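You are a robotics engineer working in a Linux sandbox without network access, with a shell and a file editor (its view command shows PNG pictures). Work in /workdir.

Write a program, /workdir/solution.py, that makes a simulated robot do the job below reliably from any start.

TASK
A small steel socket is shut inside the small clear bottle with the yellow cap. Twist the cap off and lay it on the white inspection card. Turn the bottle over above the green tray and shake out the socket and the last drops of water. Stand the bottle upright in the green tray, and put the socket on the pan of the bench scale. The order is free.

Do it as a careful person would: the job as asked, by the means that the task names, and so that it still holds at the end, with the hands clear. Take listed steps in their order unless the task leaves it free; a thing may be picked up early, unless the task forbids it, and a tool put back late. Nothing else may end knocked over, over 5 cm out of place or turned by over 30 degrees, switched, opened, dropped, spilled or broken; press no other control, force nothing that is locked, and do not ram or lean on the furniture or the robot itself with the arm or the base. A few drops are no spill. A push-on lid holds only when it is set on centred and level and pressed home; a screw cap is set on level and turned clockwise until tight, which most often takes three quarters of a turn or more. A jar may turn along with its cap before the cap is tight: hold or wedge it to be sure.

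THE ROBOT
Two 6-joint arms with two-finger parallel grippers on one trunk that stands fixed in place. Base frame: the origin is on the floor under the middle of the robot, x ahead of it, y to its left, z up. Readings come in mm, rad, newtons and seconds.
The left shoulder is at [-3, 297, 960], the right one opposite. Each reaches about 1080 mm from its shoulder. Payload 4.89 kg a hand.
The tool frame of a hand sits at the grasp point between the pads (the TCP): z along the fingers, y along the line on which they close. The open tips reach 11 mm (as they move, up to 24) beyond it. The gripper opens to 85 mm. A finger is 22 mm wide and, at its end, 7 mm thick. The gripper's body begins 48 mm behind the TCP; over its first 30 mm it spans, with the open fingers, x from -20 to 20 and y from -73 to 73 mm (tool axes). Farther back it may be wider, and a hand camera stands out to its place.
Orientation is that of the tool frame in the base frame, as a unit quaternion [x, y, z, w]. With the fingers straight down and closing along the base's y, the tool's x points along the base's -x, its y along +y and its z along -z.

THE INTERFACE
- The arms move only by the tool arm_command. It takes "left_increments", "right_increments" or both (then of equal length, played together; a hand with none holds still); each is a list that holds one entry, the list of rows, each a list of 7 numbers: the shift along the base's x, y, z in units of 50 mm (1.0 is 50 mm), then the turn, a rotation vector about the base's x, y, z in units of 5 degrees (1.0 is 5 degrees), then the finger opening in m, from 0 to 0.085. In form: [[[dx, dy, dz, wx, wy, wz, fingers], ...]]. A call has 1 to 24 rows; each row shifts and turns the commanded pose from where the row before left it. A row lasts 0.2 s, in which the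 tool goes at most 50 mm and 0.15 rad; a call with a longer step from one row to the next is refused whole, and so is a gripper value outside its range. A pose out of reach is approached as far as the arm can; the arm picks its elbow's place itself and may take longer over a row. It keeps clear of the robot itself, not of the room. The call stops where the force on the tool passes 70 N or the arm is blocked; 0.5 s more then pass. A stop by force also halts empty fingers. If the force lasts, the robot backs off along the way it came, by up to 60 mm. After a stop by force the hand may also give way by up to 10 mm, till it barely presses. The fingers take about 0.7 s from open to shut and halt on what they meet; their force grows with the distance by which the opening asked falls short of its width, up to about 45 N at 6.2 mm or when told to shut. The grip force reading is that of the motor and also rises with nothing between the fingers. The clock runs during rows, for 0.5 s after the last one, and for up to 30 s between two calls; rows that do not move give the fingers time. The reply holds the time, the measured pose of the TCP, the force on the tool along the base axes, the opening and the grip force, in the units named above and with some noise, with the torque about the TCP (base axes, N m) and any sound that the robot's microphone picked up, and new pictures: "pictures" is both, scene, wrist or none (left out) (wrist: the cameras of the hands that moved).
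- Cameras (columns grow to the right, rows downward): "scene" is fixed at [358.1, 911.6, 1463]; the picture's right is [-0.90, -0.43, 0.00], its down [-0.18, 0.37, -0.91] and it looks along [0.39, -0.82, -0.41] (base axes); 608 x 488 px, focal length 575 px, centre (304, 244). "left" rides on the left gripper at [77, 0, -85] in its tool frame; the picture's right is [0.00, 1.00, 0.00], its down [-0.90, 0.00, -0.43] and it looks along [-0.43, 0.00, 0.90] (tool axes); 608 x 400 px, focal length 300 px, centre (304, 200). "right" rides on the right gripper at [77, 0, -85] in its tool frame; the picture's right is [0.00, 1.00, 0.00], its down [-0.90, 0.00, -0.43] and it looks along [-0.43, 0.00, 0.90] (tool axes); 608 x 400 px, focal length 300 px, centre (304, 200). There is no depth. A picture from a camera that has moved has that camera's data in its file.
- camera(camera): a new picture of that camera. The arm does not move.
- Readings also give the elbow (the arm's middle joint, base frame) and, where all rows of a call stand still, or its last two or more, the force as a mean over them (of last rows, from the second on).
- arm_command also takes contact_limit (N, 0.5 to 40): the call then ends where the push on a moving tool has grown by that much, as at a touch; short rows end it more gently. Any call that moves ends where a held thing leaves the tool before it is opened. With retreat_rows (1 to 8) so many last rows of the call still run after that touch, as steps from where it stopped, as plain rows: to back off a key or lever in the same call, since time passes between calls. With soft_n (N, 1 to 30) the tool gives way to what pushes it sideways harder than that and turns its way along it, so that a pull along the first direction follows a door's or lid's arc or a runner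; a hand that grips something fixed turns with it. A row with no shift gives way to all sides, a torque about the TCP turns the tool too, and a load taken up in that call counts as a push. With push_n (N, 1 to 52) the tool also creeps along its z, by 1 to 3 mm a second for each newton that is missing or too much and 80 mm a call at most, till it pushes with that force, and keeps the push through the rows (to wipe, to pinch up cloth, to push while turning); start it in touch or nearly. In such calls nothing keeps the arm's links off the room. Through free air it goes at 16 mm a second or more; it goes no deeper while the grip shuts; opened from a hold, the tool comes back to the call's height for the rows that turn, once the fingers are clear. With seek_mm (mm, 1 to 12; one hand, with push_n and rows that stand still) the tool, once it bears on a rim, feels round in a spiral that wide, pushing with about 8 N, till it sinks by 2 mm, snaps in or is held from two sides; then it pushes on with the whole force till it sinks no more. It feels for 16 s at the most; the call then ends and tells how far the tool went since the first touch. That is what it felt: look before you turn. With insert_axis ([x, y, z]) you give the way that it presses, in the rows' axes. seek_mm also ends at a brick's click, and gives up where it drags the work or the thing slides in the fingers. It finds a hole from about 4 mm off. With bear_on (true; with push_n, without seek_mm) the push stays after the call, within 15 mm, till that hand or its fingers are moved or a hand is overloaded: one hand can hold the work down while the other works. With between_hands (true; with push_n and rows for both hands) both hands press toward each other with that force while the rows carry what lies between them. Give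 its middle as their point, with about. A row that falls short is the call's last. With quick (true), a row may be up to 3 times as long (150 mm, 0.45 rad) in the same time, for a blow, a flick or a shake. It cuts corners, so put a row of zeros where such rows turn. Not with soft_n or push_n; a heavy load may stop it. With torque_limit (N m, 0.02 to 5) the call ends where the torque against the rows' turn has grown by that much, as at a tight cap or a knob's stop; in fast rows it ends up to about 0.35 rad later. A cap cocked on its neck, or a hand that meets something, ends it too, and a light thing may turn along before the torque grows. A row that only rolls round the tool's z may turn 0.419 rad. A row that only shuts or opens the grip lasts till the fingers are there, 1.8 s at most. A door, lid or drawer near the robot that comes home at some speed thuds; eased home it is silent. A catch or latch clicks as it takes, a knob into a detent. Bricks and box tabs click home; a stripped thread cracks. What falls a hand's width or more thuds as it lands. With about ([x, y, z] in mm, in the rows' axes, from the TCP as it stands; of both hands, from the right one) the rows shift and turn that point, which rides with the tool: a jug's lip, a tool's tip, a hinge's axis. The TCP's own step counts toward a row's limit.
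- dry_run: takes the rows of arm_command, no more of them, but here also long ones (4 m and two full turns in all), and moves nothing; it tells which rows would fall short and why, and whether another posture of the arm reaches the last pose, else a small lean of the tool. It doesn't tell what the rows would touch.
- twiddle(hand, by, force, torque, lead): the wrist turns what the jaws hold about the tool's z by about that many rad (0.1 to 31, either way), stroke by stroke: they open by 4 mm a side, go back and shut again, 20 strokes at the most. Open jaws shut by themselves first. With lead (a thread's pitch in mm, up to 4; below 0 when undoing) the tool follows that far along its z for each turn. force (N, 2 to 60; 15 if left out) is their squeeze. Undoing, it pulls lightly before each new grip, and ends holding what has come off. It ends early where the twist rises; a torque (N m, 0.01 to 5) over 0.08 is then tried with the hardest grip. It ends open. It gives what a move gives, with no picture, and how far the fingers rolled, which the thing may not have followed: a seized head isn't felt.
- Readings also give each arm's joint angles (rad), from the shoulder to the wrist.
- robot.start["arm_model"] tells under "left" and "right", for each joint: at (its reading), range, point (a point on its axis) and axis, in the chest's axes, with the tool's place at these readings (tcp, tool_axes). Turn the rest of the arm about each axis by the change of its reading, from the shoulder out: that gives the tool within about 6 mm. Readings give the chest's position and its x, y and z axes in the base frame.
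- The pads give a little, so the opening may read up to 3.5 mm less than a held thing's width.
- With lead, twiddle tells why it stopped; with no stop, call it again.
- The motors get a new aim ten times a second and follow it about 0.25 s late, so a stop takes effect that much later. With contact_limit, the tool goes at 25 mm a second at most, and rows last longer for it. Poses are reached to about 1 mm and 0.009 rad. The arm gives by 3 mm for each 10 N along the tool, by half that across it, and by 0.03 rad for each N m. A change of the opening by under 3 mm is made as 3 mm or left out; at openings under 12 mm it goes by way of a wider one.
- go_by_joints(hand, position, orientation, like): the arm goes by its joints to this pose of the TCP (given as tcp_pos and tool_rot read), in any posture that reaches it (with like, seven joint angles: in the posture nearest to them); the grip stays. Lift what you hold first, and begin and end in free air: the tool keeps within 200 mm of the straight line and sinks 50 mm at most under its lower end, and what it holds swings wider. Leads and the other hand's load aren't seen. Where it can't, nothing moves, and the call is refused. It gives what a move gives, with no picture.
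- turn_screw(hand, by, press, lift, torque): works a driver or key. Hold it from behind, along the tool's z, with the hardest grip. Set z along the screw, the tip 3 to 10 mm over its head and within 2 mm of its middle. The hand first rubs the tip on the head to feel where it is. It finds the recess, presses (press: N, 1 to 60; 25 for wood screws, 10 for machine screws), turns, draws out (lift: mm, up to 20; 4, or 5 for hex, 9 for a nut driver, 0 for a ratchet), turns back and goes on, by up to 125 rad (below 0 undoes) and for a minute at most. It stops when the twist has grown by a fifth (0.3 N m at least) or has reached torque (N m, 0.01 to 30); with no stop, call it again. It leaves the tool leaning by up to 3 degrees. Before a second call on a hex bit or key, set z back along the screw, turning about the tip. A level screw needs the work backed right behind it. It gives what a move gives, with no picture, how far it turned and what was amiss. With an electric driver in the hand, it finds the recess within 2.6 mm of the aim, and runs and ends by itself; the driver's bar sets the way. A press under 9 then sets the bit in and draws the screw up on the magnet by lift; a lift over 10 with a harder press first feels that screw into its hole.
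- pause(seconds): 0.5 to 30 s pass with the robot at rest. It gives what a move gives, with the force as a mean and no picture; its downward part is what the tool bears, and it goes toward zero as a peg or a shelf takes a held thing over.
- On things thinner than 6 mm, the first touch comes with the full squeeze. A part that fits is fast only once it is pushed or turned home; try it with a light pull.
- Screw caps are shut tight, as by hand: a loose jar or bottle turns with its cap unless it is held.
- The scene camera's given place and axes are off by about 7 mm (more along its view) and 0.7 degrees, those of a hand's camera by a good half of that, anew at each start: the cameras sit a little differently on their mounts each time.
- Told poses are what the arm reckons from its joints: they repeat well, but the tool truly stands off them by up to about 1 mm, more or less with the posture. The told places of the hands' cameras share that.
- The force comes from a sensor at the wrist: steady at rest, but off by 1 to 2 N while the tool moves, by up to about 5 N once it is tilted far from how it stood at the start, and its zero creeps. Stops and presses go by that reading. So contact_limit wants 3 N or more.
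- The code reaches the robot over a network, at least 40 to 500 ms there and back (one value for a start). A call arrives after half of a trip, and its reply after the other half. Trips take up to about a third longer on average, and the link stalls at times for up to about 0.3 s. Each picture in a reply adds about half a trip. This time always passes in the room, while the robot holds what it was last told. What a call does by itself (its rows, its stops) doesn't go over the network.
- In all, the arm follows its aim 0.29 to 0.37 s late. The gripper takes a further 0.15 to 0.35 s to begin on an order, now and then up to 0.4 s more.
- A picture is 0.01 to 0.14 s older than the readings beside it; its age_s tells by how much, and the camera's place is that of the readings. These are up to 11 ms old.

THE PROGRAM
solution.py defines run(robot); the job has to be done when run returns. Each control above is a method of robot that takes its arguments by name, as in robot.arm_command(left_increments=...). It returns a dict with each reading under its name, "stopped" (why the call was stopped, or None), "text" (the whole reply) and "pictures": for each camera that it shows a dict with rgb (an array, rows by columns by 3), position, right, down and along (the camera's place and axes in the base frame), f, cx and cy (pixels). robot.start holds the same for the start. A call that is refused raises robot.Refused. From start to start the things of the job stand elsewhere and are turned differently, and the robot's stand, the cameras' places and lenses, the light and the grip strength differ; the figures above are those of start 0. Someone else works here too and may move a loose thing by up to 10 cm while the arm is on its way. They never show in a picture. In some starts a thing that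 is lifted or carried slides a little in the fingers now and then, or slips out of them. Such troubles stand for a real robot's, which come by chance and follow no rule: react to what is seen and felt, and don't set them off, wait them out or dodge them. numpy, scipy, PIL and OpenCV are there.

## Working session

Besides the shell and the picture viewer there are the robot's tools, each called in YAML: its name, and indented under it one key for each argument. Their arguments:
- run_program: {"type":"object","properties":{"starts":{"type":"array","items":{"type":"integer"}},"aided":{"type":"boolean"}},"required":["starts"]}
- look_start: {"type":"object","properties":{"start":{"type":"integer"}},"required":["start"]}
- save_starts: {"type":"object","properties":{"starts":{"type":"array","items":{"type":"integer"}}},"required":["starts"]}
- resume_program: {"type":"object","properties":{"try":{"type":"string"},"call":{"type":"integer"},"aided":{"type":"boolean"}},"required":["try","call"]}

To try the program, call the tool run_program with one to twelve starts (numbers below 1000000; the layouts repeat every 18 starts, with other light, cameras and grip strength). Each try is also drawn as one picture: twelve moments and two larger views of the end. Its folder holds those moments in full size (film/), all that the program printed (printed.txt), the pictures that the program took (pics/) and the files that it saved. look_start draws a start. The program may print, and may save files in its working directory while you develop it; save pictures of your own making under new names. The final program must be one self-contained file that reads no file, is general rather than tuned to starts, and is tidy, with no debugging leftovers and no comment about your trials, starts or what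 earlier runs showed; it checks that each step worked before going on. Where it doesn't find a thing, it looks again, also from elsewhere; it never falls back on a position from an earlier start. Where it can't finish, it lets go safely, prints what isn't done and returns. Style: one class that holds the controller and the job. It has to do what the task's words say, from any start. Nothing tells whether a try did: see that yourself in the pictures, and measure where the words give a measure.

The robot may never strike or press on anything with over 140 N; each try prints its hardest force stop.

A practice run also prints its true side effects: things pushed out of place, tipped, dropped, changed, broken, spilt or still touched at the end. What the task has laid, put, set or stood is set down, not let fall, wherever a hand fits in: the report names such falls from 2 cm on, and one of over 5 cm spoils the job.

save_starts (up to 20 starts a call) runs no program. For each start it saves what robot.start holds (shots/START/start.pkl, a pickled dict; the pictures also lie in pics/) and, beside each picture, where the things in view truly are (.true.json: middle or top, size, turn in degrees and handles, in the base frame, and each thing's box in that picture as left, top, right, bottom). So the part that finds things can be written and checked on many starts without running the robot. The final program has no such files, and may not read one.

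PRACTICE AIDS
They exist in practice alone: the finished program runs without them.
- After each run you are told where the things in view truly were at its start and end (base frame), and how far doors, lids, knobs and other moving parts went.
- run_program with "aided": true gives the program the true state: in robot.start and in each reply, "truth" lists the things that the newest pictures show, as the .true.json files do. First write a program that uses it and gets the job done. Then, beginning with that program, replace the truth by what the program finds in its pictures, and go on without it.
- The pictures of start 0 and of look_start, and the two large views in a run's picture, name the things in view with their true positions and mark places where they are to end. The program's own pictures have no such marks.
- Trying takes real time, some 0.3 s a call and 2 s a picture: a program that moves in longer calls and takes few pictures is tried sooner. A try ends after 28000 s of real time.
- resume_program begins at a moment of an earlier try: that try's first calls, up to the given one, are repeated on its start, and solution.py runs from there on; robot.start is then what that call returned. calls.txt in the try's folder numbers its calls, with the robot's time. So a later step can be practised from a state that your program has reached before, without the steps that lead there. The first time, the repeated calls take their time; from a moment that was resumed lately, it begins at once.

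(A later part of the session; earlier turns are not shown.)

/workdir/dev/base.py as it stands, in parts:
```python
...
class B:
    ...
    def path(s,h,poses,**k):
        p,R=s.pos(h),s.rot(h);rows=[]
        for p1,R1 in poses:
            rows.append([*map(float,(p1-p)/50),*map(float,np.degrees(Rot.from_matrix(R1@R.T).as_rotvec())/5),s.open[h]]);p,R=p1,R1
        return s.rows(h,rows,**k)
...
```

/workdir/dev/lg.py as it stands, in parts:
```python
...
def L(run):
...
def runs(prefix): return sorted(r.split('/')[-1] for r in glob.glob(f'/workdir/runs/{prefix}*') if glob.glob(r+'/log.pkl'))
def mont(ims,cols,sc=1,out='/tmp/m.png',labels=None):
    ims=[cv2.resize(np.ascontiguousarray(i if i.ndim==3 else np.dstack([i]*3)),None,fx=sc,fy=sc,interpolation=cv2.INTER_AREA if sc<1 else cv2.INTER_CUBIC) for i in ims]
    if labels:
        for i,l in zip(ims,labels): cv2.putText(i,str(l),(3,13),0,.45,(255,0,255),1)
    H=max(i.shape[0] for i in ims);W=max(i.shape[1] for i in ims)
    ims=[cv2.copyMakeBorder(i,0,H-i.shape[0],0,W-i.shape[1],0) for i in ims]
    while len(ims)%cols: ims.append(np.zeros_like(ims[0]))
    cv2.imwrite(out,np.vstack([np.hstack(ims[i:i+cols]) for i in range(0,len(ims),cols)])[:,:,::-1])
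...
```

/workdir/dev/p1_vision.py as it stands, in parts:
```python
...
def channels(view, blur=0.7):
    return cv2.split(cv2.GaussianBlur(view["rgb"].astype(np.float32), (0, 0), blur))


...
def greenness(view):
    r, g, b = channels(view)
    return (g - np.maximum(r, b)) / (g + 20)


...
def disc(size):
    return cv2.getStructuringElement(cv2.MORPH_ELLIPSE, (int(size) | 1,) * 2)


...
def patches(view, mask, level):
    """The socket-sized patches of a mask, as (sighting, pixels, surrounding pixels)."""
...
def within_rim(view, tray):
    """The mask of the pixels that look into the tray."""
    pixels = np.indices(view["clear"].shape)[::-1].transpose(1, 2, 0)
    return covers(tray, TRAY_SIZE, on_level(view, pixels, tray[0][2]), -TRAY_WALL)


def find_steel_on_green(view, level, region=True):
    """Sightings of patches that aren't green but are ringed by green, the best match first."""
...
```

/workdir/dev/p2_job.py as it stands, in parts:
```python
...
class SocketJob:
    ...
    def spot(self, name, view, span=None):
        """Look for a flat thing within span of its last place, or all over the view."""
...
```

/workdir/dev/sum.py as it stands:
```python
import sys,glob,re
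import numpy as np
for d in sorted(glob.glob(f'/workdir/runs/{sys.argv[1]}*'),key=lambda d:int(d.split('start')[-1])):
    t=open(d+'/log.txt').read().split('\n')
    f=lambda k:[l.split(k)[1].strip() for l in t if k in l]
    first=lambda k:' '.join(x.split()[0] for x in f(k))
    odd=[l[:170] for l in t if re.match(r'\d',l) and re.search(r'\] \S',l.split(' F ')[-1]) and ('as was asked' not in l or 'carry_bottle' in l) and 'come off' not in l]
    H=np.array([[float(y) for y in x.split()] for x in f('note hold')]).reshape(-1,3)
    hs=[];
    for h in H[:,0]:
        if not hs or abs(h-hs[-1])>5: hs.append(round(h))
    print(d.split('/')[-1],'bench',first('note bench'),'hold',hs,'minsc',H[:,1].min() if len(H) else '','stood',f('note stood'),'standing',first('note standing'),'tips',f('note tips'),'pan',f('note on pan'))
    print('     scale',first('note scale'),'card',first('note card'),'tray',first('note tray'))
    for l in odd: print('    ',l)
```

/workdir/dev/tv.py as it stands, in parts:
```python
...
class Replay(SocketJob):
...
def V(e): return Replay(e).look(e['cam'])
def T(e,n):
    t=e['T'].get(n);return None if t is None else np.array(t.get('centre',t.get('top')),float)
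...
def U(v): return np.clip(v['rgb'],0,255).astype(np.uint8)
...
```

run_program:
  starts: [38,39,40,41,42,43,44,45,46,47,48,49]

```text
start 38: the program ran to its end; ended at 359 s after 213 calls; force stops 0; side effects: none; picture: runs/027_start38/film.png
truly, at the start (base frame, mm): water bottle middle [720.0, -370.0, 986.0], turned 0.0 degrees; card top [714.0, -225.0, 882.0], turned -114.0 degrees; green finished parts tray middle [770.0, 320.0, 896.0], turned 0.0 degrees; green finished parts tray inside top [770.0, 320.0, 884.0], turned 0.0 degrees; 10 mm socket middle [720.0, -370.0, 898.0], turned 0.0 degrees; bench scale pan top [738.0, 40.0, 898.0], turned -90.0 degrees; lid middle [720.0, -370.0, 1090.0], turned 0.0 degrees; inspection card middle [714.0, -225.0, 881.0], turned 160.0 degrees
truly, at the end (base frame, mm): water bottle middle [664.0, 246.0, 990.0], turned 46.0 degrees; card top [714.0, -225.0, 882.0], turned -114.0 degrees; green finished parts tray middle [770.0, 320.0, 896.0], turned 0.0 degrees; green finished parts tray inside top [770.0, 320.0, 884.0], turned 0.0 degrees; 10 mm socket middle [739.0, 41.0, 906.0], turned -90.0 degrees; bench scale pan top [738.0, 40.0, 898.0], turned -90.0 degrees; lid middle [713.0, -227.0, 889.0], turned 180.0 degrees; inspection card middle [714.0, -225.0, 881.0], turned 160.0 degrees; rubber stamp middle [860.0, -180.0, 919.0], turned -80.0 degrees; bench scale tare button middle [634.0, -15.0, 899.0], slid to -0.0 (shut 0.0, open 2.0); ink pad middle [888.0, -55.0, 888.0], turned 0.0 degrees; bench scale middle [720.0, 40.0, 889.0], turned -90.0 degrees; marker pen middle [980.0, -200.0, 889.0], turned 20.0 degrees; turned blank middle [670.0, 560.0, 926.0], turned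 0.0 degrees; marker pen middle [1060.0, -240.0, 889.0], turned 50.0 degrees; inspection card middle [1000.0, -20.0, 881.0], turned -97.0 degrees
truly, parts that move: bench scale tare button slides from 0 (shut) to 2 (open) mm: -0 at the start, -0 to -0 on the way, -0 at the end; socket switch turns from -7 (shut) to 7 (open) degrees: -7 at the start, -7 to -7 on the way, -7 at the end; second socket switch turns from -7 (shut) to 7 (open) degrees: 7 at the start, 7 to 7 on the way, 7 at the end
The job is done.

start 39: the program ran to its end; ended at 351 s after 198 calls; force stops 0; side effects: none; picture: runs/027_start39/film.png
truly, at the start (base frame, mm): water bottle middle [720.0, -370.0, 986.0], turned 0.0 degrees; card top [649.0, -217.0, 882.0], turned -97.0 degrees; green finished parts tray middle [737.0, 288.0, 896.0], turned 178.0 degrees; green finished parts tray inside top [737.0, 288.0, 884.0], turned 178.0 degrees; 10 mm socket middle [720.0, -370.0, 898.0], turned 0.0 degrees; bench scale pan top [738.0, 40.0, 898.0], turned -90.0 degrees
truly, at the end (base frame, mm): water bottle middle [846.0, 349.0, 990.0], turned 44.0 degrees; card top [649.0, -217.0, 882.0], turned -96.0 degrees; green finished parts tray middle [737.0, 288.0, 896.0], turned 178.0 degrees; green finished parts tray inside top [737.0, 288.0, 884.0], turned 178.0 degrees; 10 mm socket middle [737.0, 39.0, 906.0], turned 91.0 degrees; bench scale pan top [738.0, 40.0, 898.0], turned -90.0 degrees; lid middle [649.0, -217.0, 889.0], turned 180.0 degrees; inspection card middle [649.0, -217.0, 881.0], turned 178.0 degrees; bench scale tare button middle [634.0, -15.0, 899.0], slid to -0.0 (shut 0.0, open 2.0); rubber stamp middle [860.0, -180.0, 919.0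], turned -80.0 degrees; turned blank middle [670.0, 560.0, 926.0], turned 0.0 degrees; turned blank middle [870.0, 560.0, 926.0], turned 0.0 degrees; bench scale middle [720.0, 40.0, 889.0], turned -90.0 degrees; ink pad middle [888.0, -55.0, 888.0], turned 0.0 degrees; blue blank tray middle [770.0, 620.0, 896.0], turned 0.0 degrees; marker pen middle [980.0, -200.0, 889.0], turned 20.0 degrees
truly, parts that move: bench scale tare button slides from 0 (shut) to 2 (open) mm: -0 at the start, -0 to -0 on the way, -0 at the end; socket switch turns from -7 (shut) to 7 (open) degrees: -7 at the start, -7 to -7 on the way, -7 at the end
The job is done.

start 40: the program ran to its end; ended at 377 s after 207 calls; force stops 0; side effects: none; picture: runs/027_start40/film.png
truly, at the start (base frame, mm): water bottle middle [720.0, -370.0, 986.0], turned 0.0 degrees; card top [702.0, -251.0, 882.0], turned -82.0 degrees; green finished parts tray middle [820.0, 340.0, 896.0], turned -6.0 degrees; green finished parts tray inside top [820.0, 340.0, 884.0], turned -6.0 degrees; 10 mm socket middle [720.0, -370.0, 898.0], turned 0.0 degrees; bench scale pan top [738.0, 40.0, 898.0], turned -90.0 degrees; bench scale tare button middle [634.0, -15.0, 899.0], slid to -0.0 (shut 0.0, open 2.0); lid middle [720.0, -370.0, 1090.0], turned 0.0 degrees; bench scale middle [720.0, 40.0, 889.0], turned -90.0 degrees
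truly, at the end (base frame, mm): water bottle middle [925.0, 263.0, 990.0], turned 43.0 degrees; card top [702.0, -251.0, 882.0], turned -82.0 degrees; green finished parts tray middle [820.0, 340.0, 896.0], turned -6.0 degrees; green finished parts tray inside top [820.0, 340.0, 884.0], turned -6.0 degrees; 10 mm socket middle [740.0, 40.0, 906.0], turned -90.0 degrees; bench scale pan top [738.0, 40.0, 898.0], turned -90.0 degrees; lid middle [702.0, -251.0, 889.0], turned -180.0 degrees; inspection card middle [702.0, -251.0, 881.0], turned -168.0 degrees; rubber stamp middle [860.0, -180.0, 919.0], turned -80.0 degrees; bench scale tare button middle [634.0, -15.0, 899.0], slid to -0.0 (shut 0.0, open 2.0); ink pad middle [888.0, -55.0, 888.0], turned 0.0 degrees; second socket switch middle [1186.0, 285.0, 1147.0], turned to 7.0 degrees (shut -7.0, open 7.0); bench scale middle [720.0, 40.0, 889.0], turned -90.0 degrees; marker pen middle [980.0, -200.0, 889.0], turned 20.0 degrees; data sheet middle [1120.0, 140.0, 985.0], its own corners [[1084.0, 213.0, 888.0], [1085.0, 67.0, 888.0], [1156.0, 67.0, 1081.0], [1156.0, 213.0, 1081.0]], 38% lying open; turned blank middle [870.0, 560.0, 926.0], turned 0.0 degrees
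truly, parts that move: bench scale tare button slides from 0 (shut) to 2 (open) mm: -0 at the start, -0 to -0 on the way, -0 at the end; right workbench drawer slides from 0 (shut) to 385 (open) mm: 0 at the start, 0 to 0 on the way, 0 at the end; left workbench drawer slides from 0 (shut) to 385 (open) mm: 0 at the start, 0 to 0 on the way, 0 at the end; second socket switch turns from -7 (shut) to 7 (open) degrees: 7 at the start, 7 to 7 on the way, 7 at the end; socket switch turns from -7 (shut) to 7 (open) degrees: -7 at the start, -7 to -7 on the way, -7 at the end
The job is done.

start 41: the program ran to its end; ended at 457 s after 213 calls; force stops 0; side effects: none; picture: runs/027_start41/film.png
truly, at the start (base frame, mm): water bottle middle [720.0, -370.0, 986.0], turned 0.0 degrees; card top [605.0, -386.0, 882.0], turned 9.0 degrees; green finished parts tray middle [753.0, 287.0, 896.0], turned 178.0 degrees; green finished parts tray inside top [753.0, 287.0, 884.0], turned 178.0 degrees; 10 mm socket middle [720.0, -370.0, 898.0], turned 0.0 degrees; bench scale pan top [738.0, 40.0, 898.0], turned -90.0 degrees
truly, at the end (base frame, mm): water bottle middle [648.0, 234.0, 990.0], turned 46.0 degrees; card top [605.0, -386.0, 882.0], turned 10.0 degrees; green finished parts tray middle [753.0, 287.0, 896.0], turned 178.0 degrees; green finished parts tray inside top [753.0, 287.0, 884.0], turned 178.0 degrees; 10 mm socket middle [738.0, 40.0, 906.0], turned -89.0 degrees; bench scale pan top [738.0, 40.0, 898.0], turned -90.0 degrees; lid middle [606.0, -387.0, 889.0], turned -180.0 degrees; inspection card middle [605.0, -386.0, 881.0], turned -76.0 degrees; bench scale middle [720.0, 40.0, 889.0], turned -90.0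 degrees; bench scale tare button middle [634.0, -15.0, 899.0], slid to -0.0 (shut 0.0, open 2.0); rubber stamp middle [860.0, -180.0, 919.0], turned -80.0 degrees; turned blank middle [670.0, 560.0, 926.0], turned 0.0 degrees
truly, parts that move: bench scale tare button slides from 0 (shut) to 2 (open) mm: -0 at the start, -0 to -0 on the way, -0 at the end; right workbench drawer slides from 0 (shut) to 385 (open) mm: 0 at the start, 0 to 0 on the way, 0 at the end; left workbench drawer slides from 0 (shut) to 385 (open) mm: 0 at the start, 0 to 0 on the way, 0 at the end; socket switch turns from -7 (shut) to 7 (open) degrees: -7 at the start, -7 to -7 on the way, -7 at the end; second socket switch turns from -7 (shut) to 7 (open) degrees: 7 at the start, 7 to 7 on the way, 7 at the end
The job is done.

start 42: the program ran to its end; ended at 396 s after 202 calls; force stops 0; side effects: none; picture: runs/027_start42/film.png
truly, at the start (base frame, mm): water bottle middle [720.0, -370.0, 986.0], turned 0.0 degrees; card top [736.0, -159.0, 882.0], turned -78.0 degrees; green finished parts tray middle [770.0, 320.0, 896.0], turned 0.0 degrees; green finished parts tray inside top [770.0, 320.0, 884.0], turned 0.0 degrees; 10 mm socket middle [720.0, -370.0, 898.0], turned 0.0 degrees; bench scale pan top [738.0, 40.0, 898.0], turned -90.0 degrees; lid middle [720.0, -370.0, 1090.0], turned 0.0 degrees
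truly, at the end (base frame, mm): water bottle middle [883.0, 387.0, 990.0], turned 49.0 degrees; card top [736.0, -159.0, 882.0], turned -78.0 degrees; green finished parts tray middle [770.0, 320.0, 896.0], turned 0.0 degrees; green finished parts tray inside top [770.0, 320.0, 884.0], turned 0.0 degrees; 10 mm socket middle [737.0, 40.0, 906.0], turned 90.0 degrees; bench scale pan top [738.0, 40.0, 898.0], turned -90.0 degrees; lid middle [735.0, -158.0, 889.0], turned 180.0 degrees; inspection card middle [736.0, -159.0, 881.0], turned -164.0 degrees; rubber stamp middle [860.0, -180.0, 919.0], turned -80.0 degrees; bench scale tare button middle [634.0, -15.0, 899.0], slid to -0.0 (shut 0.0, open 2.0); ink pad middle [888.0, -55.0, 888.0], turned 0.0 degrees; bench scale middle [720.0, 40.0, 889.0], turned -90.0 degrees; turned blank middle [870.0, 560.0, 926.0], turned 0.0 degrees; turned blank middle [670.0, 560.0, 926.0], turned 0.0 degrees; marker pen middle [980.0, -200.0, 889.0], turned 20.0 degrees; blue blank tray middle [770.0, 620.0, 896.0], turned 0.0 degrees
truly, parts that move: bench scale tare button slides from 0 (shut) to 2 (open) mm: -0 at the start, -0 to -0 on the way, -0 at the end; socket switch turns from -7 (shut) to 7 (open) degrees: -7 at the start, -7 to -7 on the way, -7 at the end; second socket switch turns from -7 (shut) to 7 (open) degrees: 7 at the start, 7 to 7 on the way, 7 at the end
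The job is done.

start 43: the program ran to its end; ended at 435 s after 215 calls; force stops 0; side effects: none; picture: runs/027_start43/film.png
truly, at the start (base frame, mm): water bottle middle [720.0, -370.0, 986.0], turned 0.0 degrees; card top [634.0, -145.0, 882.0], turned 58.0 degrees; green finished parts tray middle [774.0, 305.0, 896.0], turned -173.0 degrees; green finished parts tray inside top [774.0, 305.0, 884.0], turned -173.0 degrees; 10 mm socket middle [720.0, -370.0, 898.0], turned 0.0 degrees; bench scale pan top [738.0, 40.0, 898.0], turned -90.0 degrees; lid middle [720.0, -370.0, 1090.0], turned 0.0 degrees; inspection card middle [634.0, -145.0, 881.0], turned -28.0 degrees; bench scale tare button middle [634.0, -15.0, 899.0], slid to -0.0 (shut 0.0, open 2.0); rubber stamp middle [860.0, -180.0, 919.0], turned -80.0 degrees
truly, at the end (base frame, mm): water bottle middle [685.0, 226.0, 990.0], turned 52.0 degrees; card top [634.0, -145.0, 882.0], turned 58.0 degrees; green finished parts tray middle [774.0, 305.0, 896.0], turned -173.0 degrees; green finished parts tray inside top [774.0, 305.0, 884.0], turned -173.0 degrees; 10 mm socket middle [738.0, 40.0, 912.0], turned -121.0 degrees; bench scale pan top [738.0, 40.0, 898.0], turned -90.0 degrees; lid middle [633.0, -146.0, 889.0], turned -180.0 degrees; inspection card middle [634.0, -145.0, 881.0], turned -28.0 degrees; bench scale tare button middle [634.0, -15.0, 899.0], slid to -0.0 (shut 0.0, open 2.0); bench scale middle [720.0, 40.0, 889.0], turned -90.0 degrees; rubber stamp middle [860.0, -180.0, 919.0], turned -80.0 degrees; ink pad middle [888.0, -55.0, 888.0], turned 0.0 degrees; marker pen middle [980.0, -200.0, 889.0], turned 20.0 degrees; turned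 blank middle [670.0, 560.0, 926.0], turned 0.0 degrees
truly, parts that move: bench scale tare button slides from 0 (shut) to 2 (open) mm: -0 at the start, -0 to -0 on the way, -0 at the end; socket switch turns from -7 (shut) to 7 (open) degrees: -7 at the start, -7 to -7 on the way, -7 at the end; second socket switch turns from -7 (shut) to 7 (open) degrees: 7 at the start, 7 to 7 on the way, 7 at the end
The job is done.

start 44: the program ran to its end; ended at 382 s after 222 calls; force stops 0; side effects: none; picture: runs/027_start44/film.png
truly, at the start (base frame, mm): water bottle middle [720.0, -370.0, 986.0], turned 0.0 degrees; card top [707.0, -207.0, 882.0], turned 176.0 degrees; green finished parts tray middle [734.0, 327.0, 896.0], turned 175.0 degrees; green finished parts tray inside top [734.0, 327.0, 884.0], turned 175.0 degrees; 10 mm socket middle [720.0, -370.0, 898.0], turned 0.0 degrees; bench scale pan top [738.0, 40.0, 898.0], turned -90.0 degrees
truly, at the end (base frame, mm): water bottle middle [832.0, 382.0, 990.0], turned 39.0 degrees; card top [707.0, -207.0, 882.0], turned 176.0 degrees; green finished parts tray middle [734.0, 327.0, 896.0], turned 175.0 degrees; green finished parts tray inside top [734.0, 327.0, 884.0], turned 175.0 degrees; 10 mm socket middle [739.0, 38.0, 906.0], turned 90.0 degrees; bench scale pan top [738.0, 40.0, 898.0], turned -90.0 degrees; lid middle [707.0, -206.0, 889.0], turned -180.0 degrees; inspection card middle [707.0, -207.0, 881.0], turned 90.0 degrees; rubber stamp middle [860.0, -180.0, 919.0], turned -80.0 degrees; bench scale tare button middle [634.0, -15.0, 899.0], slid to -0.0 (shut 0.0, open 2.0); turned blank middle [670.0, 560.0, 926.0], turned 0.0 degrees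; ink pad middle [888.0, -55.0, 888.0], turned 0.0 degrees; turned blank middle [870.0, 560.0, 926.0], turned 0.0 degrees; bench scale middle [720.0, 40.0, 889.0], turned -90.0 degrees; marker pen middle [980.0, -200.0, 889.0], turned 20.0 degrees; blue blank tray middle [770.0, 620.0, 896.0], turned 0.0 degrees
truly, parts that move: bench scale tare button slides from 0 (shut) to 2 (open) mm: -0 at the start, -0 to -0 on the way, -0 at the end; socket switch turns from -7 (shut) to 7 (open) degrees: -7 at the start, -7 to -7 on the way, -7 at the end; second socket switch turns from -7 (shut) to 7 (open) degrees: 7 at the start, 7 to 7 on the way, 7 at the end
Trying to put the socket on the scale: the left hand lost what it held
The job is done.

start 45: the program ran to its end; ended at 388 s after 196 calls; force stops 0; side effects: none; picture: runs/027_start45/film.png
truly, at the start (base frame, mm): water bottle middle [720.0, -420.0, 986.0], turned 0.0 degrees; card top [650.0, -290.0, 882.0], turned -46.0 degrees; green finished parts tray middle [770.0, 270.0, 896.0], turned 0.0 degrees; green finished parts tray inside top [770.0, 270.0, 884.0], turned 0.0 degrees; 10 mm socket middle [720.0, -420.0, 898.0], turned 0.0 degrees; bench scale pan top [738.0, -10.0, 898.0], turned -90.0 degrees; lid middle [720.0, -420.0, 1090.0], turned 0.0 degrees; inspection card middle [650.0, -290.0, 881.0], turned -132.0 degrees; bench scale tare button middle [634.0, -65.0, 899.0], slid to -0.0 (shut 0.0, open 2.0)
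truly, at the end (base frame, mm): water bottle middle [660.0, 209.0, 990.0], turned 51.0 degrees; card top [650.0, -290.0, 882.0], turned -46.0 degrees; green finished parts tray middle [770.0, 270.0, 896.0], turned 0.0 degrees; green finished parts tray inside top [770.0, 270.0, 884.0], turned 0.0 degrees; 10 mm socket middle [738.0, -10.0, 906.0], turned -90.0 degrees; bench scale pan top [738.0, -10.0, 898.0], turned -90.0 degrees; lid middle [649.0, -290.0, 889.0], turned 180.0 degrees; inspection card middle [650.0, -290.0, 881.0], turned -132.0 degrees; rubber stamp middle [860.0, -230.0, 919.0], turned -80.0 degrees; bench scale tare button middle [634.0, -65.0, 899.0], slid to -0.0 (shut 0.0, open 2.0); bench scale middle [720.0, -10.0, 889.0], turned -90.0 degrees; ink pad middle [888.0, -105.0, 888.0], turned 0.0 degrees; turned blank middle [670.0, 510.0, 926.0], turned 0.0 degrees; marker pen middle [980.0, -250.0, 889.0], turned 20.0 degrees
truly, parts that move: bench scale tare button slides from 0 (shut) to 2 (open) mm: -0 at the start, -0 to -0 on the way, -0 at the end; second socket switch turns from -7 (shut) to 7 (open) degrees: 7 at the start, 7 to 7 on the way, 7 at the end
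The job is done.

start 46: the program ran to its end; ended at 371 s after 207 calls; force stops 0; side effects: none; picture: runs/027_start46/film.png
truly, at the start (base frame, mm): water bottle middle [720.0, -370.0, 986.0], turned 0.0 degrees; card top [665.0, -224.0, 882.0], turned -31.0 degrees; green finished parts tray middle [718.0, 269.0, 896.0], turned 0.0 degrees; green finished parts tray inside top [718.0, 269.0, 884.0], turned 0.0 degrees; 10 mm socket middle [720.0, -370.0, 898.0], turned 0.0 degrees; bench scale pan top [738.0, 40.0, 898.0], turned -90.0 degrees; bench scale tare button middle [634.0, -15.0, 899.0], slid to -0.0 (shut 0.0, open 2.0); lid middle [720.0, -370.0, 1090.0], turned 0.0 degrees
truly, at the end (base frame, mm): water bottle middle [823.0, 203.0, 990.0], turned 42.0 degrees; card top [665.0, -224.0, 882.0], turned -31.0 degrees; green finished parts tray middle [718.0, 269.0, 896.0], turned 0.0 degrees; green finished parts tray inside top [718.0, 269.0, 884.0], turned 0.0 degrees; 10 mm socket middle [736.0, 40.0, 906.0], turned -90.0 degrees; bench scale pan top [738.0, 40.0, 898.0], turned -90.0 degrees; lid middle [664.0, -224.0, 889.0], turned -180.0 degrees; inspection card middle [665.0, -224.0, 881.0], turned -117.0 degrees; rubber stamp middle [860.0, -180.0, 919.0], turned -80.0 degrees; bench scale tare button middle [634.0, -15.0, 899.0], slid to -0.0 (shut 0.0, open 2.0); bench scale middle [720.0, 40.0, 889.0], turned -90.0 degrees; ink pad middle [888.0, -55.0, 888.0], turned 0.0 degrees; marker pen middle [980.0, -200.0, 889.0], turned 20.0 degrees; data sheet middle [1120.0, 140.0, 985.0], its own corners [[1084.0, 213.0, 888.0], [1085.0, 67.0, 888.0], [1156.0, 67.0, 1081.0], [1156.0, 213.0, 1081.0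]], 38% lying open
truly, parts that move: bench scale tare button slides from 0 (shut) to 2 (open) mm: -0 at the start, -0 to -0 on the way, -0 at the end; socket switch turns from -7 (shut) to 7 (open) degrees: -7 at the start, -7 to -7 on the way, -7 at the end; second socket switch turns from -7 (shut) to 7 (open) degrees: 7 at the start, 7 to 7 on the way, 7 at the end
The job is done.

start 47: the program ran to its end; ended at 658 s after 361 calls; force stops 0; side effects: none; picture: runs/027_start47/film.png
truly, at the start (base frame, mm): water bottle middle [770.0, -370.0, 986.0], turned 0.0 degrees; card top [662.0, -382.0, 882.0], turned 3.0 degrees; green finished parts tray middle [780.0, 300.0, 896.0], turned -170.0 degrees; green finished parts tray inside top [780.0, 300.0, 884.0], turned -170.0 degrees; 10 mm socket middle [770.0, -370.0, 898.0], turned 0.0 degrees; bench scale pan top [788.0, 40.0, 898.0], turned -90.0 degrees
truly, at the end (base frame, mm): water bottle middle [863.0, 383.0, 990.0], turned 55.0 degrees; card top [662.0, -382.0, 882.0], turned 2.0 degrees; green finished parts tray middle [780.0, 300.0, 896.0], turned -170.0 degrees; green finished parts tray inside top [780.0, 300.0, 884.0], turned -170.0 degrees; 10 mm socket middle [790.0, 39.0, 912.0], turned 124.0 degrees; bench scale pan top [788.0, 40.0, 898.0], turned -90.0 degrees; lid middle [662.0, -383.0, 889.0], turned 180.0 degrees; inspection card middle [662.0, -382.0, 881.0], turned -84.0 degrees; turned blank middle [720.0, 560.0, 926.0], turned 0.0 degrees; turned blank middle [920.0, 560.0, 926.0], turned 0.0 degrees; blue blank tray middle [820.0, 620.0, 896.0], turned 0.0 degrees; rubber stamp middle [910.0, -180.0, 919.0], turned -80.0 degrees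; turned blank middle [720.0, 675.0, 926.0], turned 0.0 degrees; turned blank middle [920.0, 675.0, 926.0], turned 0.0 degrees
truly, parts that move: bench scale tare button slides from 0 (shut) to 2 (open) mm: -0 at the start, -0 to -0 on the way, -0 at the end; socket switch turns from -7 (shut) to 7 (open) degrees: -7 at the start, -7 to -7 on the way, -7 at the end; second socket switch turns from -7 (shut) to 7 (open) degrees: 7 at the start, 7 to 7 on the way, 7 at the end
The job is done.

start 48: the program ran to its end; ended at 276 s after 160 calls; force stops 0; side effects: none; picture: runs/027_start48/film.png
truly, at the start (base frame, mm): water bottle middle [720.0, -370.0, 986.0], turned 0.0 degrees; card top [743.0, -142.0, 882.0], turned -53.0 degrees; green finished parts tray middle [712.0, 317.0, 896.0], turned 13.0 degrees; green finished parts tray inside top [712.0, 317.0, 884.0], turned 13.0 degrees; 10 mm socket middle [720.0, -370.0, 898.0], turned 0.0 degrees; bench scale pan top [738.0, 40.0, 898.0], turned -90.0 degrees; lid middle [720.0, -370.0, 1090.0], turned 0.0 degrees
truly, at the end (base frame, mm): water bottle middle [806.0, 403.0, 990.0], turned 58.0 degrees; card top [743.0, -142.0, 882.0], turned -53.0 degrees; green finished parts tray middle [712.0, 317.0, 896.0], turned 13.0 degrees; green finished parts tray inside top [712.0, 317.0, 884.0], turned 13.0 degrees; 10 mm socket middle [713.0, 289.0, 892.0], turned 41.0 degrees; bench scale pan top [738.0, 40.0, 898.0], turned -90.0 degrees; turned blank middle [670.0, 560.0, 926.0], turned 0.0 degrees; turned blank middle [870.0, 560.0, 926.0], turned 0.0 degrees; blue blank tray middle [770.0, 620.0, 896.0], turned 0.0 degrees; turned blank middle [670.0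, 675.0, 926.0], turned 0.0 degrees; turned blank middle [870.0, 675.0, 926.0], turned 0.0 degrees; bench scale tare button middle [634.0, -15.0, 899.0], slid to -0.0 (shut 0.0, open 2.0); bench scale middle [720.0, 40.0, 889.0], turned -90.0 degrees; lid middle [743.0, -142.0, 889.0], turned -180.0 degrees; torch middle [1080.0, 500.0, 902.0], turned 80.0 degrees; inspection card middle [743.0, -142.0, 881.0], turned -139.0 degrees
truly, parts that move: bench scale tare button slides from 0 (shut) to 2 (open) mm: -0 at the start, -0 to -0 on the way, -0 at the end
Trying to stand the bottle in the tray: the bottle doesn't stand
Trying to stand the bottle in the tray: the bottle isn't in hand
Trying to stand the bottle in the tray: the bottle isn't in hand
Trying to stand the bottle in the tray: the bottle isn't in hand
Not done: stand the bottle in the tray; put the socket on the scale; see that all is still in its place

start 49: the program ran to its end; ended at 390 s after 197 calls; force stops 0; side effects: none; picture: runs/027_start49/film.png
truly, at the start (base frame, mm): water bottle middle [720.0, -370.0, 986.0], turned 0.0 degrees; card top [722.0, -177.0, 882.0], turned 18.0 degrees; green finished parts tray middle [819.0, 320.0, 896.0], turned -2.0 degrees; green finished parts tray inside top [819.0, 320.0, 884.0], turned -2.0 degrees; 10 mm socket middle [720.0, -370.0, 898.0], turned 0.0 degrees; bench scale pan top [738.0, 40.0, 898.0], turned -90.0 degrees; lid middle [720.0, -370.0, 1090.0], turned 0.0 degrees; bench scale tare button middle [634.0, -15.0, 899.0], slid to -0.0 (shut 0.0, open 2.0)
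truly, at the end (base frame, mm): water bottle middle [716.0, 257.0, 990.0], turned 46.0 degrees; card top [722.0, -177.0, 882.0], turned 18.0 degrees; green finished parts tray middle [819.0, 320.0, 896.0], turned -2.0 degrees; green finished parts tray inside top [819.0, 320.0, 884.0], turned -2.0 degrees; 10 mm socket middle [739.0, 42.0, 906.0], turned -90.0 degrees; bench scale pan top [738.0, 40.0, 898.0], turned -90.0 degrees; lid middle [721.0, -178.0, 889.0], turned -180.0 degrees; inspection card middle [722.0, -177.0, 881.0], turned -68.0 degrees; rubber stamp middle [860.0, -180.0, 919.0], turned -80.0 degrees; bench scale tare button middle [634.0, -15.0, 899.0], slid to -0.0 (shut 0.0, open 2.0); ink pad middle [888.0, -55.0, 888.0], turned 0.0 degrees; bench scale middle [720.0, 40.0, 889.0], turned -90.0 degrees; marker pen middle [980.0, -200.0, 889.0], turned 20.0 degrees; turned blank middle [670.0, 560.0, 926.0], turned 0.0 degrees; inspection card middle [1000.0, -20.0, 881.0], turned -97.0 degrees; marker pen middle [1060.0, -240.0, 889.0], turned 50.0 degrees
truly, parts that move: bench scale tare button slides from 0 (shut) to 2 (open) mm: -0 at the start, -0 to -0 on the way, -0 at the end
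The job is done.
```

```bash
cd /workdir; python3 dev/sum.py 027 | grep -v "^     scale" | cut -c1-230; tail -14 runs/027_start48/log.txt | cut -c1-200; cat > /tmp/a.py <<'E'
import sys;sys.path.insert(0,'/workdir/dev')
from tv import *
ims=[];lb=[]
for r in ('027_start48','027_start39','027_start46'):
  for e in L(r):
    if e['tag']=='bottle_stands/stand_bottle':
        R=Replay(e);v=V(e);ims.append(U(v));lb.append(r)
mont(ims,3,labels=lb)
E
python3 /tmp/a.py
```

```text
027_start38 bench 880.7 hold [106] minsc 0.66 stood ['[  3.3  -2.2 102.1] 1.0'] standing 1.24 0.76 tips ['[0. 0. 0.] 37.0 -1.0'] pan ['[-0.2  0.  24.3]']
027_start39 bench 880.6 hold [106] minsc 0.65 stood ['[ -2.6  -0.2 104.9] 1.0'] standing 1.26 0.72 tips ['[0. 0. 0.] 37.0 -1.0'] pan ['[ 0.2  0.2 26.8]']
027_start40 bench 881.1 hold [107] minsc 0.48 stood ['[ -1.3   0.5 104.8] 1.0'] standing 1.17 0.57 tips ['[0. 0. 0.] 37.0 -1.0'] pan ['[-0.3  0.8 25.8]']
027_start41 bench 880.0 hold [106] minsc 0.63 stood ['[  0.2   2.8 104.7] 1.0'] standing 1.25 0.86 tips ['[0. 0. 0.] 37.0 -1.0'] pan ['[-0.1 -0.9 26.9]']
027_start42 bench 880.0 hold [106] minsc 0.55 stood ['[  1.6  -4.5 104.3] 1.0'] standing 1.2 0.63 tips ['[0. 0. 0.] 37.0 -1.0'] pan ['[-0.8 -0.6 25.7]']
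027_start43 bench 880.9 hold [105, 112, 104, 110, 104, 110] minsc 0.56 stood ['[  5.9   0.4 103.1] 1.0'] standing 1.35 0.83 tips ['[0. 0. 0.] 37.0 -1.0'] pan ['[-1.7 -0.1 30.5]']
027_start44 bench 880.9 hold [107, 113, 105, 113, 105, 110] minsc 0.62 stood ['[ -4.1  -3.  106.6] 1.0'] standing 1.45 0.59 tips ['[0. 0. 0.] 37.0 -1.0', '[0. 0. 0.] 37.0 -1.0'] pan ['[-0.4  0.1 26.9]']
     180 318.7 rise/fetch left [703.2 279.8 955.8] w 0.0 F [0.1, 0.3, 0.1] stopped in row 4 (left hand): the held thing left the tool; the commanded pose is now the measured o
027_start45 bench 879.4 hold [106] minsc 0.91 stood ['[  0.    0.4 105.5] 1.0'] standing 1.19 0.81 tips ['[0. 0. 0.] 37.0 -1.0'] pan ['[-0.2  0.6 26.7]']
027_start46 bench 880.3 hold [105, 112, 103] minsc 0.6 stood ['[ -0.6  -2.3 104.9] 1.0'] standing 1.11 0.63 tips ['[0. 0. 0.] 37.0 -1.0'] pan ['[-0.4  0.8 25.2]']
027_start47 bench 880.5 hold [111, 118] minsc 0.55 stood ['[ -3.5   0.1 114.1] 1.0'] standing 1.36 0.6 tips ['[0. 0. 0.] 37.0 -1.0'] pan ['[ 0.3 -0.7 24.6]']
027_start48 bench 880.2 hold [106] minsc 0.51 stood ['[ -0.4   0.8 102.3] 1.0'] standing 0.49 tips [] pan []
027_start49 bench 880.0 hold [106] minsc 0.75 stood ['[  3.9   0.4 105.1] 1.0'] standing 1.2 0.8 tips ['[0. 0. 0.] 37.0 -1.0'] pan ['[ 0.1  1.  26.6]']
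148 259.0 carry_bottle/carry_over_tray left [ 808.2  404.1 1033.7] w 57.9 F [2.3, 1.4, 1.2]  
   note hold 104.89 0.6 -4.51
150 260.8 watch_tray/carry_over_tray right [ 619.6  -64.2 1250.3] w 56.1 F [-0.3, 0.7, 0.9]  
   note tray 0.94 [715.9 316.  912.2] 0.22
152 264.1 stand_bottle/_run_code left [ 808.3  404.1 1003.6] w 57.9 F [2.7, 2.0, 1.5]  
153 268.1 feel_down/stand_bottle left [808.5 404.3 986.5] w 57.9 F [3.5, 2.4, 2.7] stopped in row 18 (left hand): the force on the tool changed by as much as was asked; the commanded pose now l 
154 269.3 feel_down/stand_bottle left [808.5 404.3 986.5] w 57.9 F [3.3, 2.3, 2.2]  
   note hold 107.38 0.63 -3.43
   note stood [ -0.4   0.8 102.3] 1.0
156 271.9 grip/release_bottle left [808.5 404.3 986.6] w 85.2 F [3.2, 2.3, 2.0]  
157 273.6 release_bottle/stand_bottle left [720.6 383.7 986.4] w 85.2 F [3.0, 2.0, 1.6]  
   note standing 0.49 [808.2 403.4 885. ]
159 275.5 grip/let_go right [ 619.6  -64.2 1250.3] w 85.2 F [-0.1, 0.2, 1.0]  
   note final
```

View /tmp/m.png

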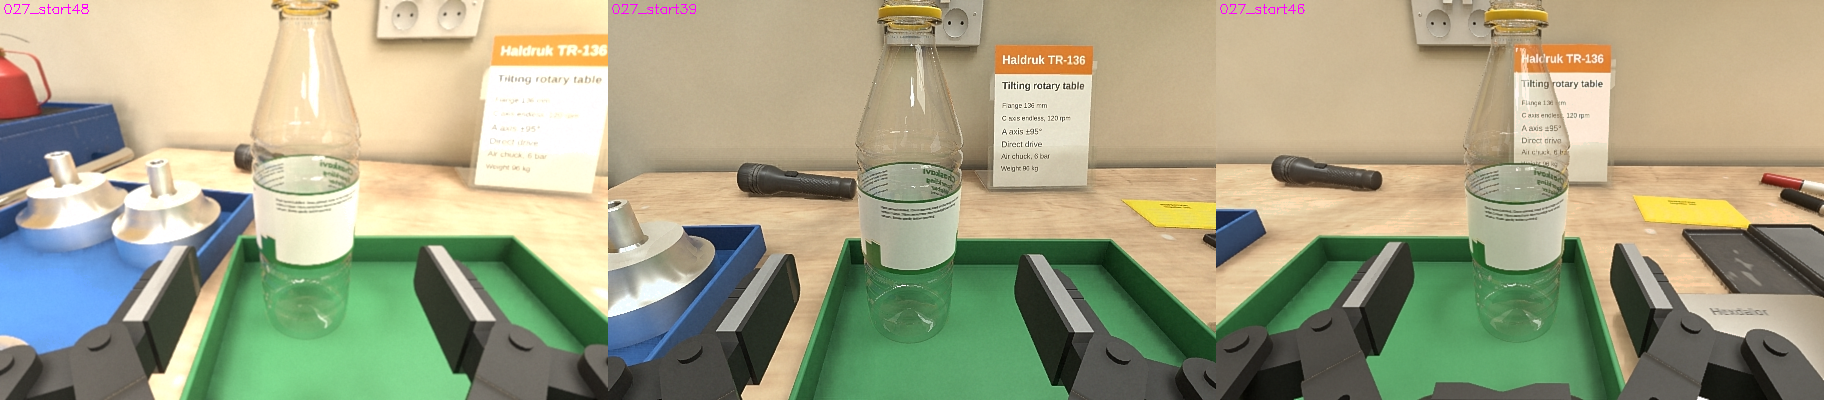

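```bash
cd /workdir && cat > /tmp/a.py <<'E'
import sys;sys.path.insert(0,'/workdir/dev')
from tv import *
def dark(view,level,region,th):
    r,g,_=channels(view,.6);green=greenness(view)>.06
    mask=(region&(g<th*cv2.morphologyEx(g,cv2.MORPH_CLOSE,disc(17)))).astype(np.uint8)
    mask=cv2.morphologyEx(mask,cv2.MORPH_CLOSE,disc(3))
    return [(seen,green[sur].mean(),np.min(g[blob])/np.median(g[sur])) for seen,blob,sur in patches(view,mask,level)]
for r in runs('022')+runs('024')+runs('025')+['027_start47','027_start43']:
    for i,e in enumerate(L(r)):
        if e['tag'].startswith('watch_tray'):
            R=Replay(e);v=V(e);R.spot('tray',v,30);reg=within_rim(v,R.frames['tray']);s=T(e,'10 mm socket')
            f=find_steel_on_green(v,884,reg)
            if f and not(s is not None and 896<s[2]<902): continue
            d=dark(v,884,reg,.75)
            if d or (s is not None and s[2]<902): print(r,i,len(f),s,[(x[0][:2].round().tolist(),round(x[2]),round(x[3]),round(float(a),2),round(float(b),2)) for x,a,b in d])
E
python3 /tmp/a.py
```

```text
022_start13 62 0 [672. 348. 892.] []
022_start18 55 0 [715. 400. 898.] []
022_start18 61 1 [715. 400. 898.] [([717.0, 402.0], 29, 9, 0.95, 0.76)]
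022_start18 66 0 [715. 400. 898.] []
022_start21 30 0 [692. 260. 945.] [([572.0, 212.0], 46, 9, 0.82, 0.73)]
022_start21 55 0 [593. 359. 892.] []
022_start21 66 0 [593. 359. 892.] []
022_start21 67 0 [593. 359. 892.] []
022_start23 56 0 [646. 370. 892.] []
022_start24 55 0 [737. 321. 892.] []
022_start25 61 0 [697. 303. 892.] [([692.0, 286.0], 17, 16, 0.83, 0.44)]
022_start26 56 0 [676. 437. 892.] []
022_start26 67 0 [676. 437. 892.] []
022_start27 56 0 [664. 321. 898.] []
022_start27 62 1 [664. 321. 898.] [([660.0, 315.0], 21, 13, 0.99, 0.72)]
022_start27 67 0 [664. 321. 898.] []
022_start7 55 0 [652. 320. 892.] [([653.0, 316.0], 33, 18, 0.91, 0.28)]
022_start7 66 0 [652. 320. 892.] []
022_start8 55 0 [686. 295. 892.] [([682.0, 287.0], 32, 21, 0.88, 0.38)]
024_start30 64 0 [709. 419. 898.] []
024_start30 70 1 [709. 419. 898.] []
024_start30 78 1 [709. 419. 898.] []
024_start31 64 0 [807. 289. 898.] []
024_start31 70 0 [807. 289. 898.] [([808.0, 298.0], 48, 15, 1.0, 0.11)]
024_start31 76 0 [807. 289. 898.] []
024_start31 101 0 [807. 289. 898.] []
024_start31 107 0 [807. 289. 898.] [([804.0, 287.0], 24, 14, 1.0, 0.67), ([816.0, 313.0], 18, 15, 1.0, 0.15)]
024_start31 113 0 [807. 289. 898.] []
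024_start31 138 0 [807. 289. 898.] []
024_start31 144 0 [807. 289. 898.] [([803.0, 286.0], 23, 13, 1.0, 0.71), ([816.0, 314.0], 17, 14, 1.0, 0.11)]
024_start31 146 0 [807. 289. 898.] [([808.0, 298.0], 49, 16, 1.0, 0.1)]
024_start32 55 0 [822. 393. 892.] []
024_start34 54 0 [878. 346. 892.] []
024_start35 55 0 [807. 270. 892.] []
024_start37 54 0 [797. 376. 892.] []
024_start37 65 0 [799. 378. 892.] []
025_start28 55 0 [733. 303. 892.] []
025_start29 55 0 [719. 378. 892.] []
025_start29 66 0 [719. 378. 892.] []
025_start30 70 0 [682. 286. 892.] []
025_start31 63 0 [756. 373. 892.] []
025_start31 74 0 [756. 373. 892.] []
025_start35 56 0 [820. 282. 892.] []
027_start47 60 0 None [([753.0, 255.0], 17, 14, 1.0, 0.71), ([763.0, 282.0], 15, 14, 1.0, 0.16)]
027_start47 66 0 None [([753.0, 258.0], 27, 15, 1.0, 0.62)]
027_start47 97 0 None [([751.0, 256.0], 17, 13, 1.0, 0.71), ([763.0, 282.0], 16, 14, 1.0, 0.15)]
027_start47 103 0 None [([754.0, 259.0], 28, 16, 1.0, 0.65)]
027_start47 134 0 None [([753.0, 255.0], 16, 14, 1.0, 0.68), ([762.0, 282.0], 18, 14, 1.0, 0.14)]
027_start47 136 0 None [([753.0, 255.0], 17, 14, 1.0, 0.7), ([763.0, 282.0], 16, 14, 1.0, 0.21)]
027_start43 70 0 None [([807.0, 321.0], 48, 14, 1.0, 0.22)]
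```

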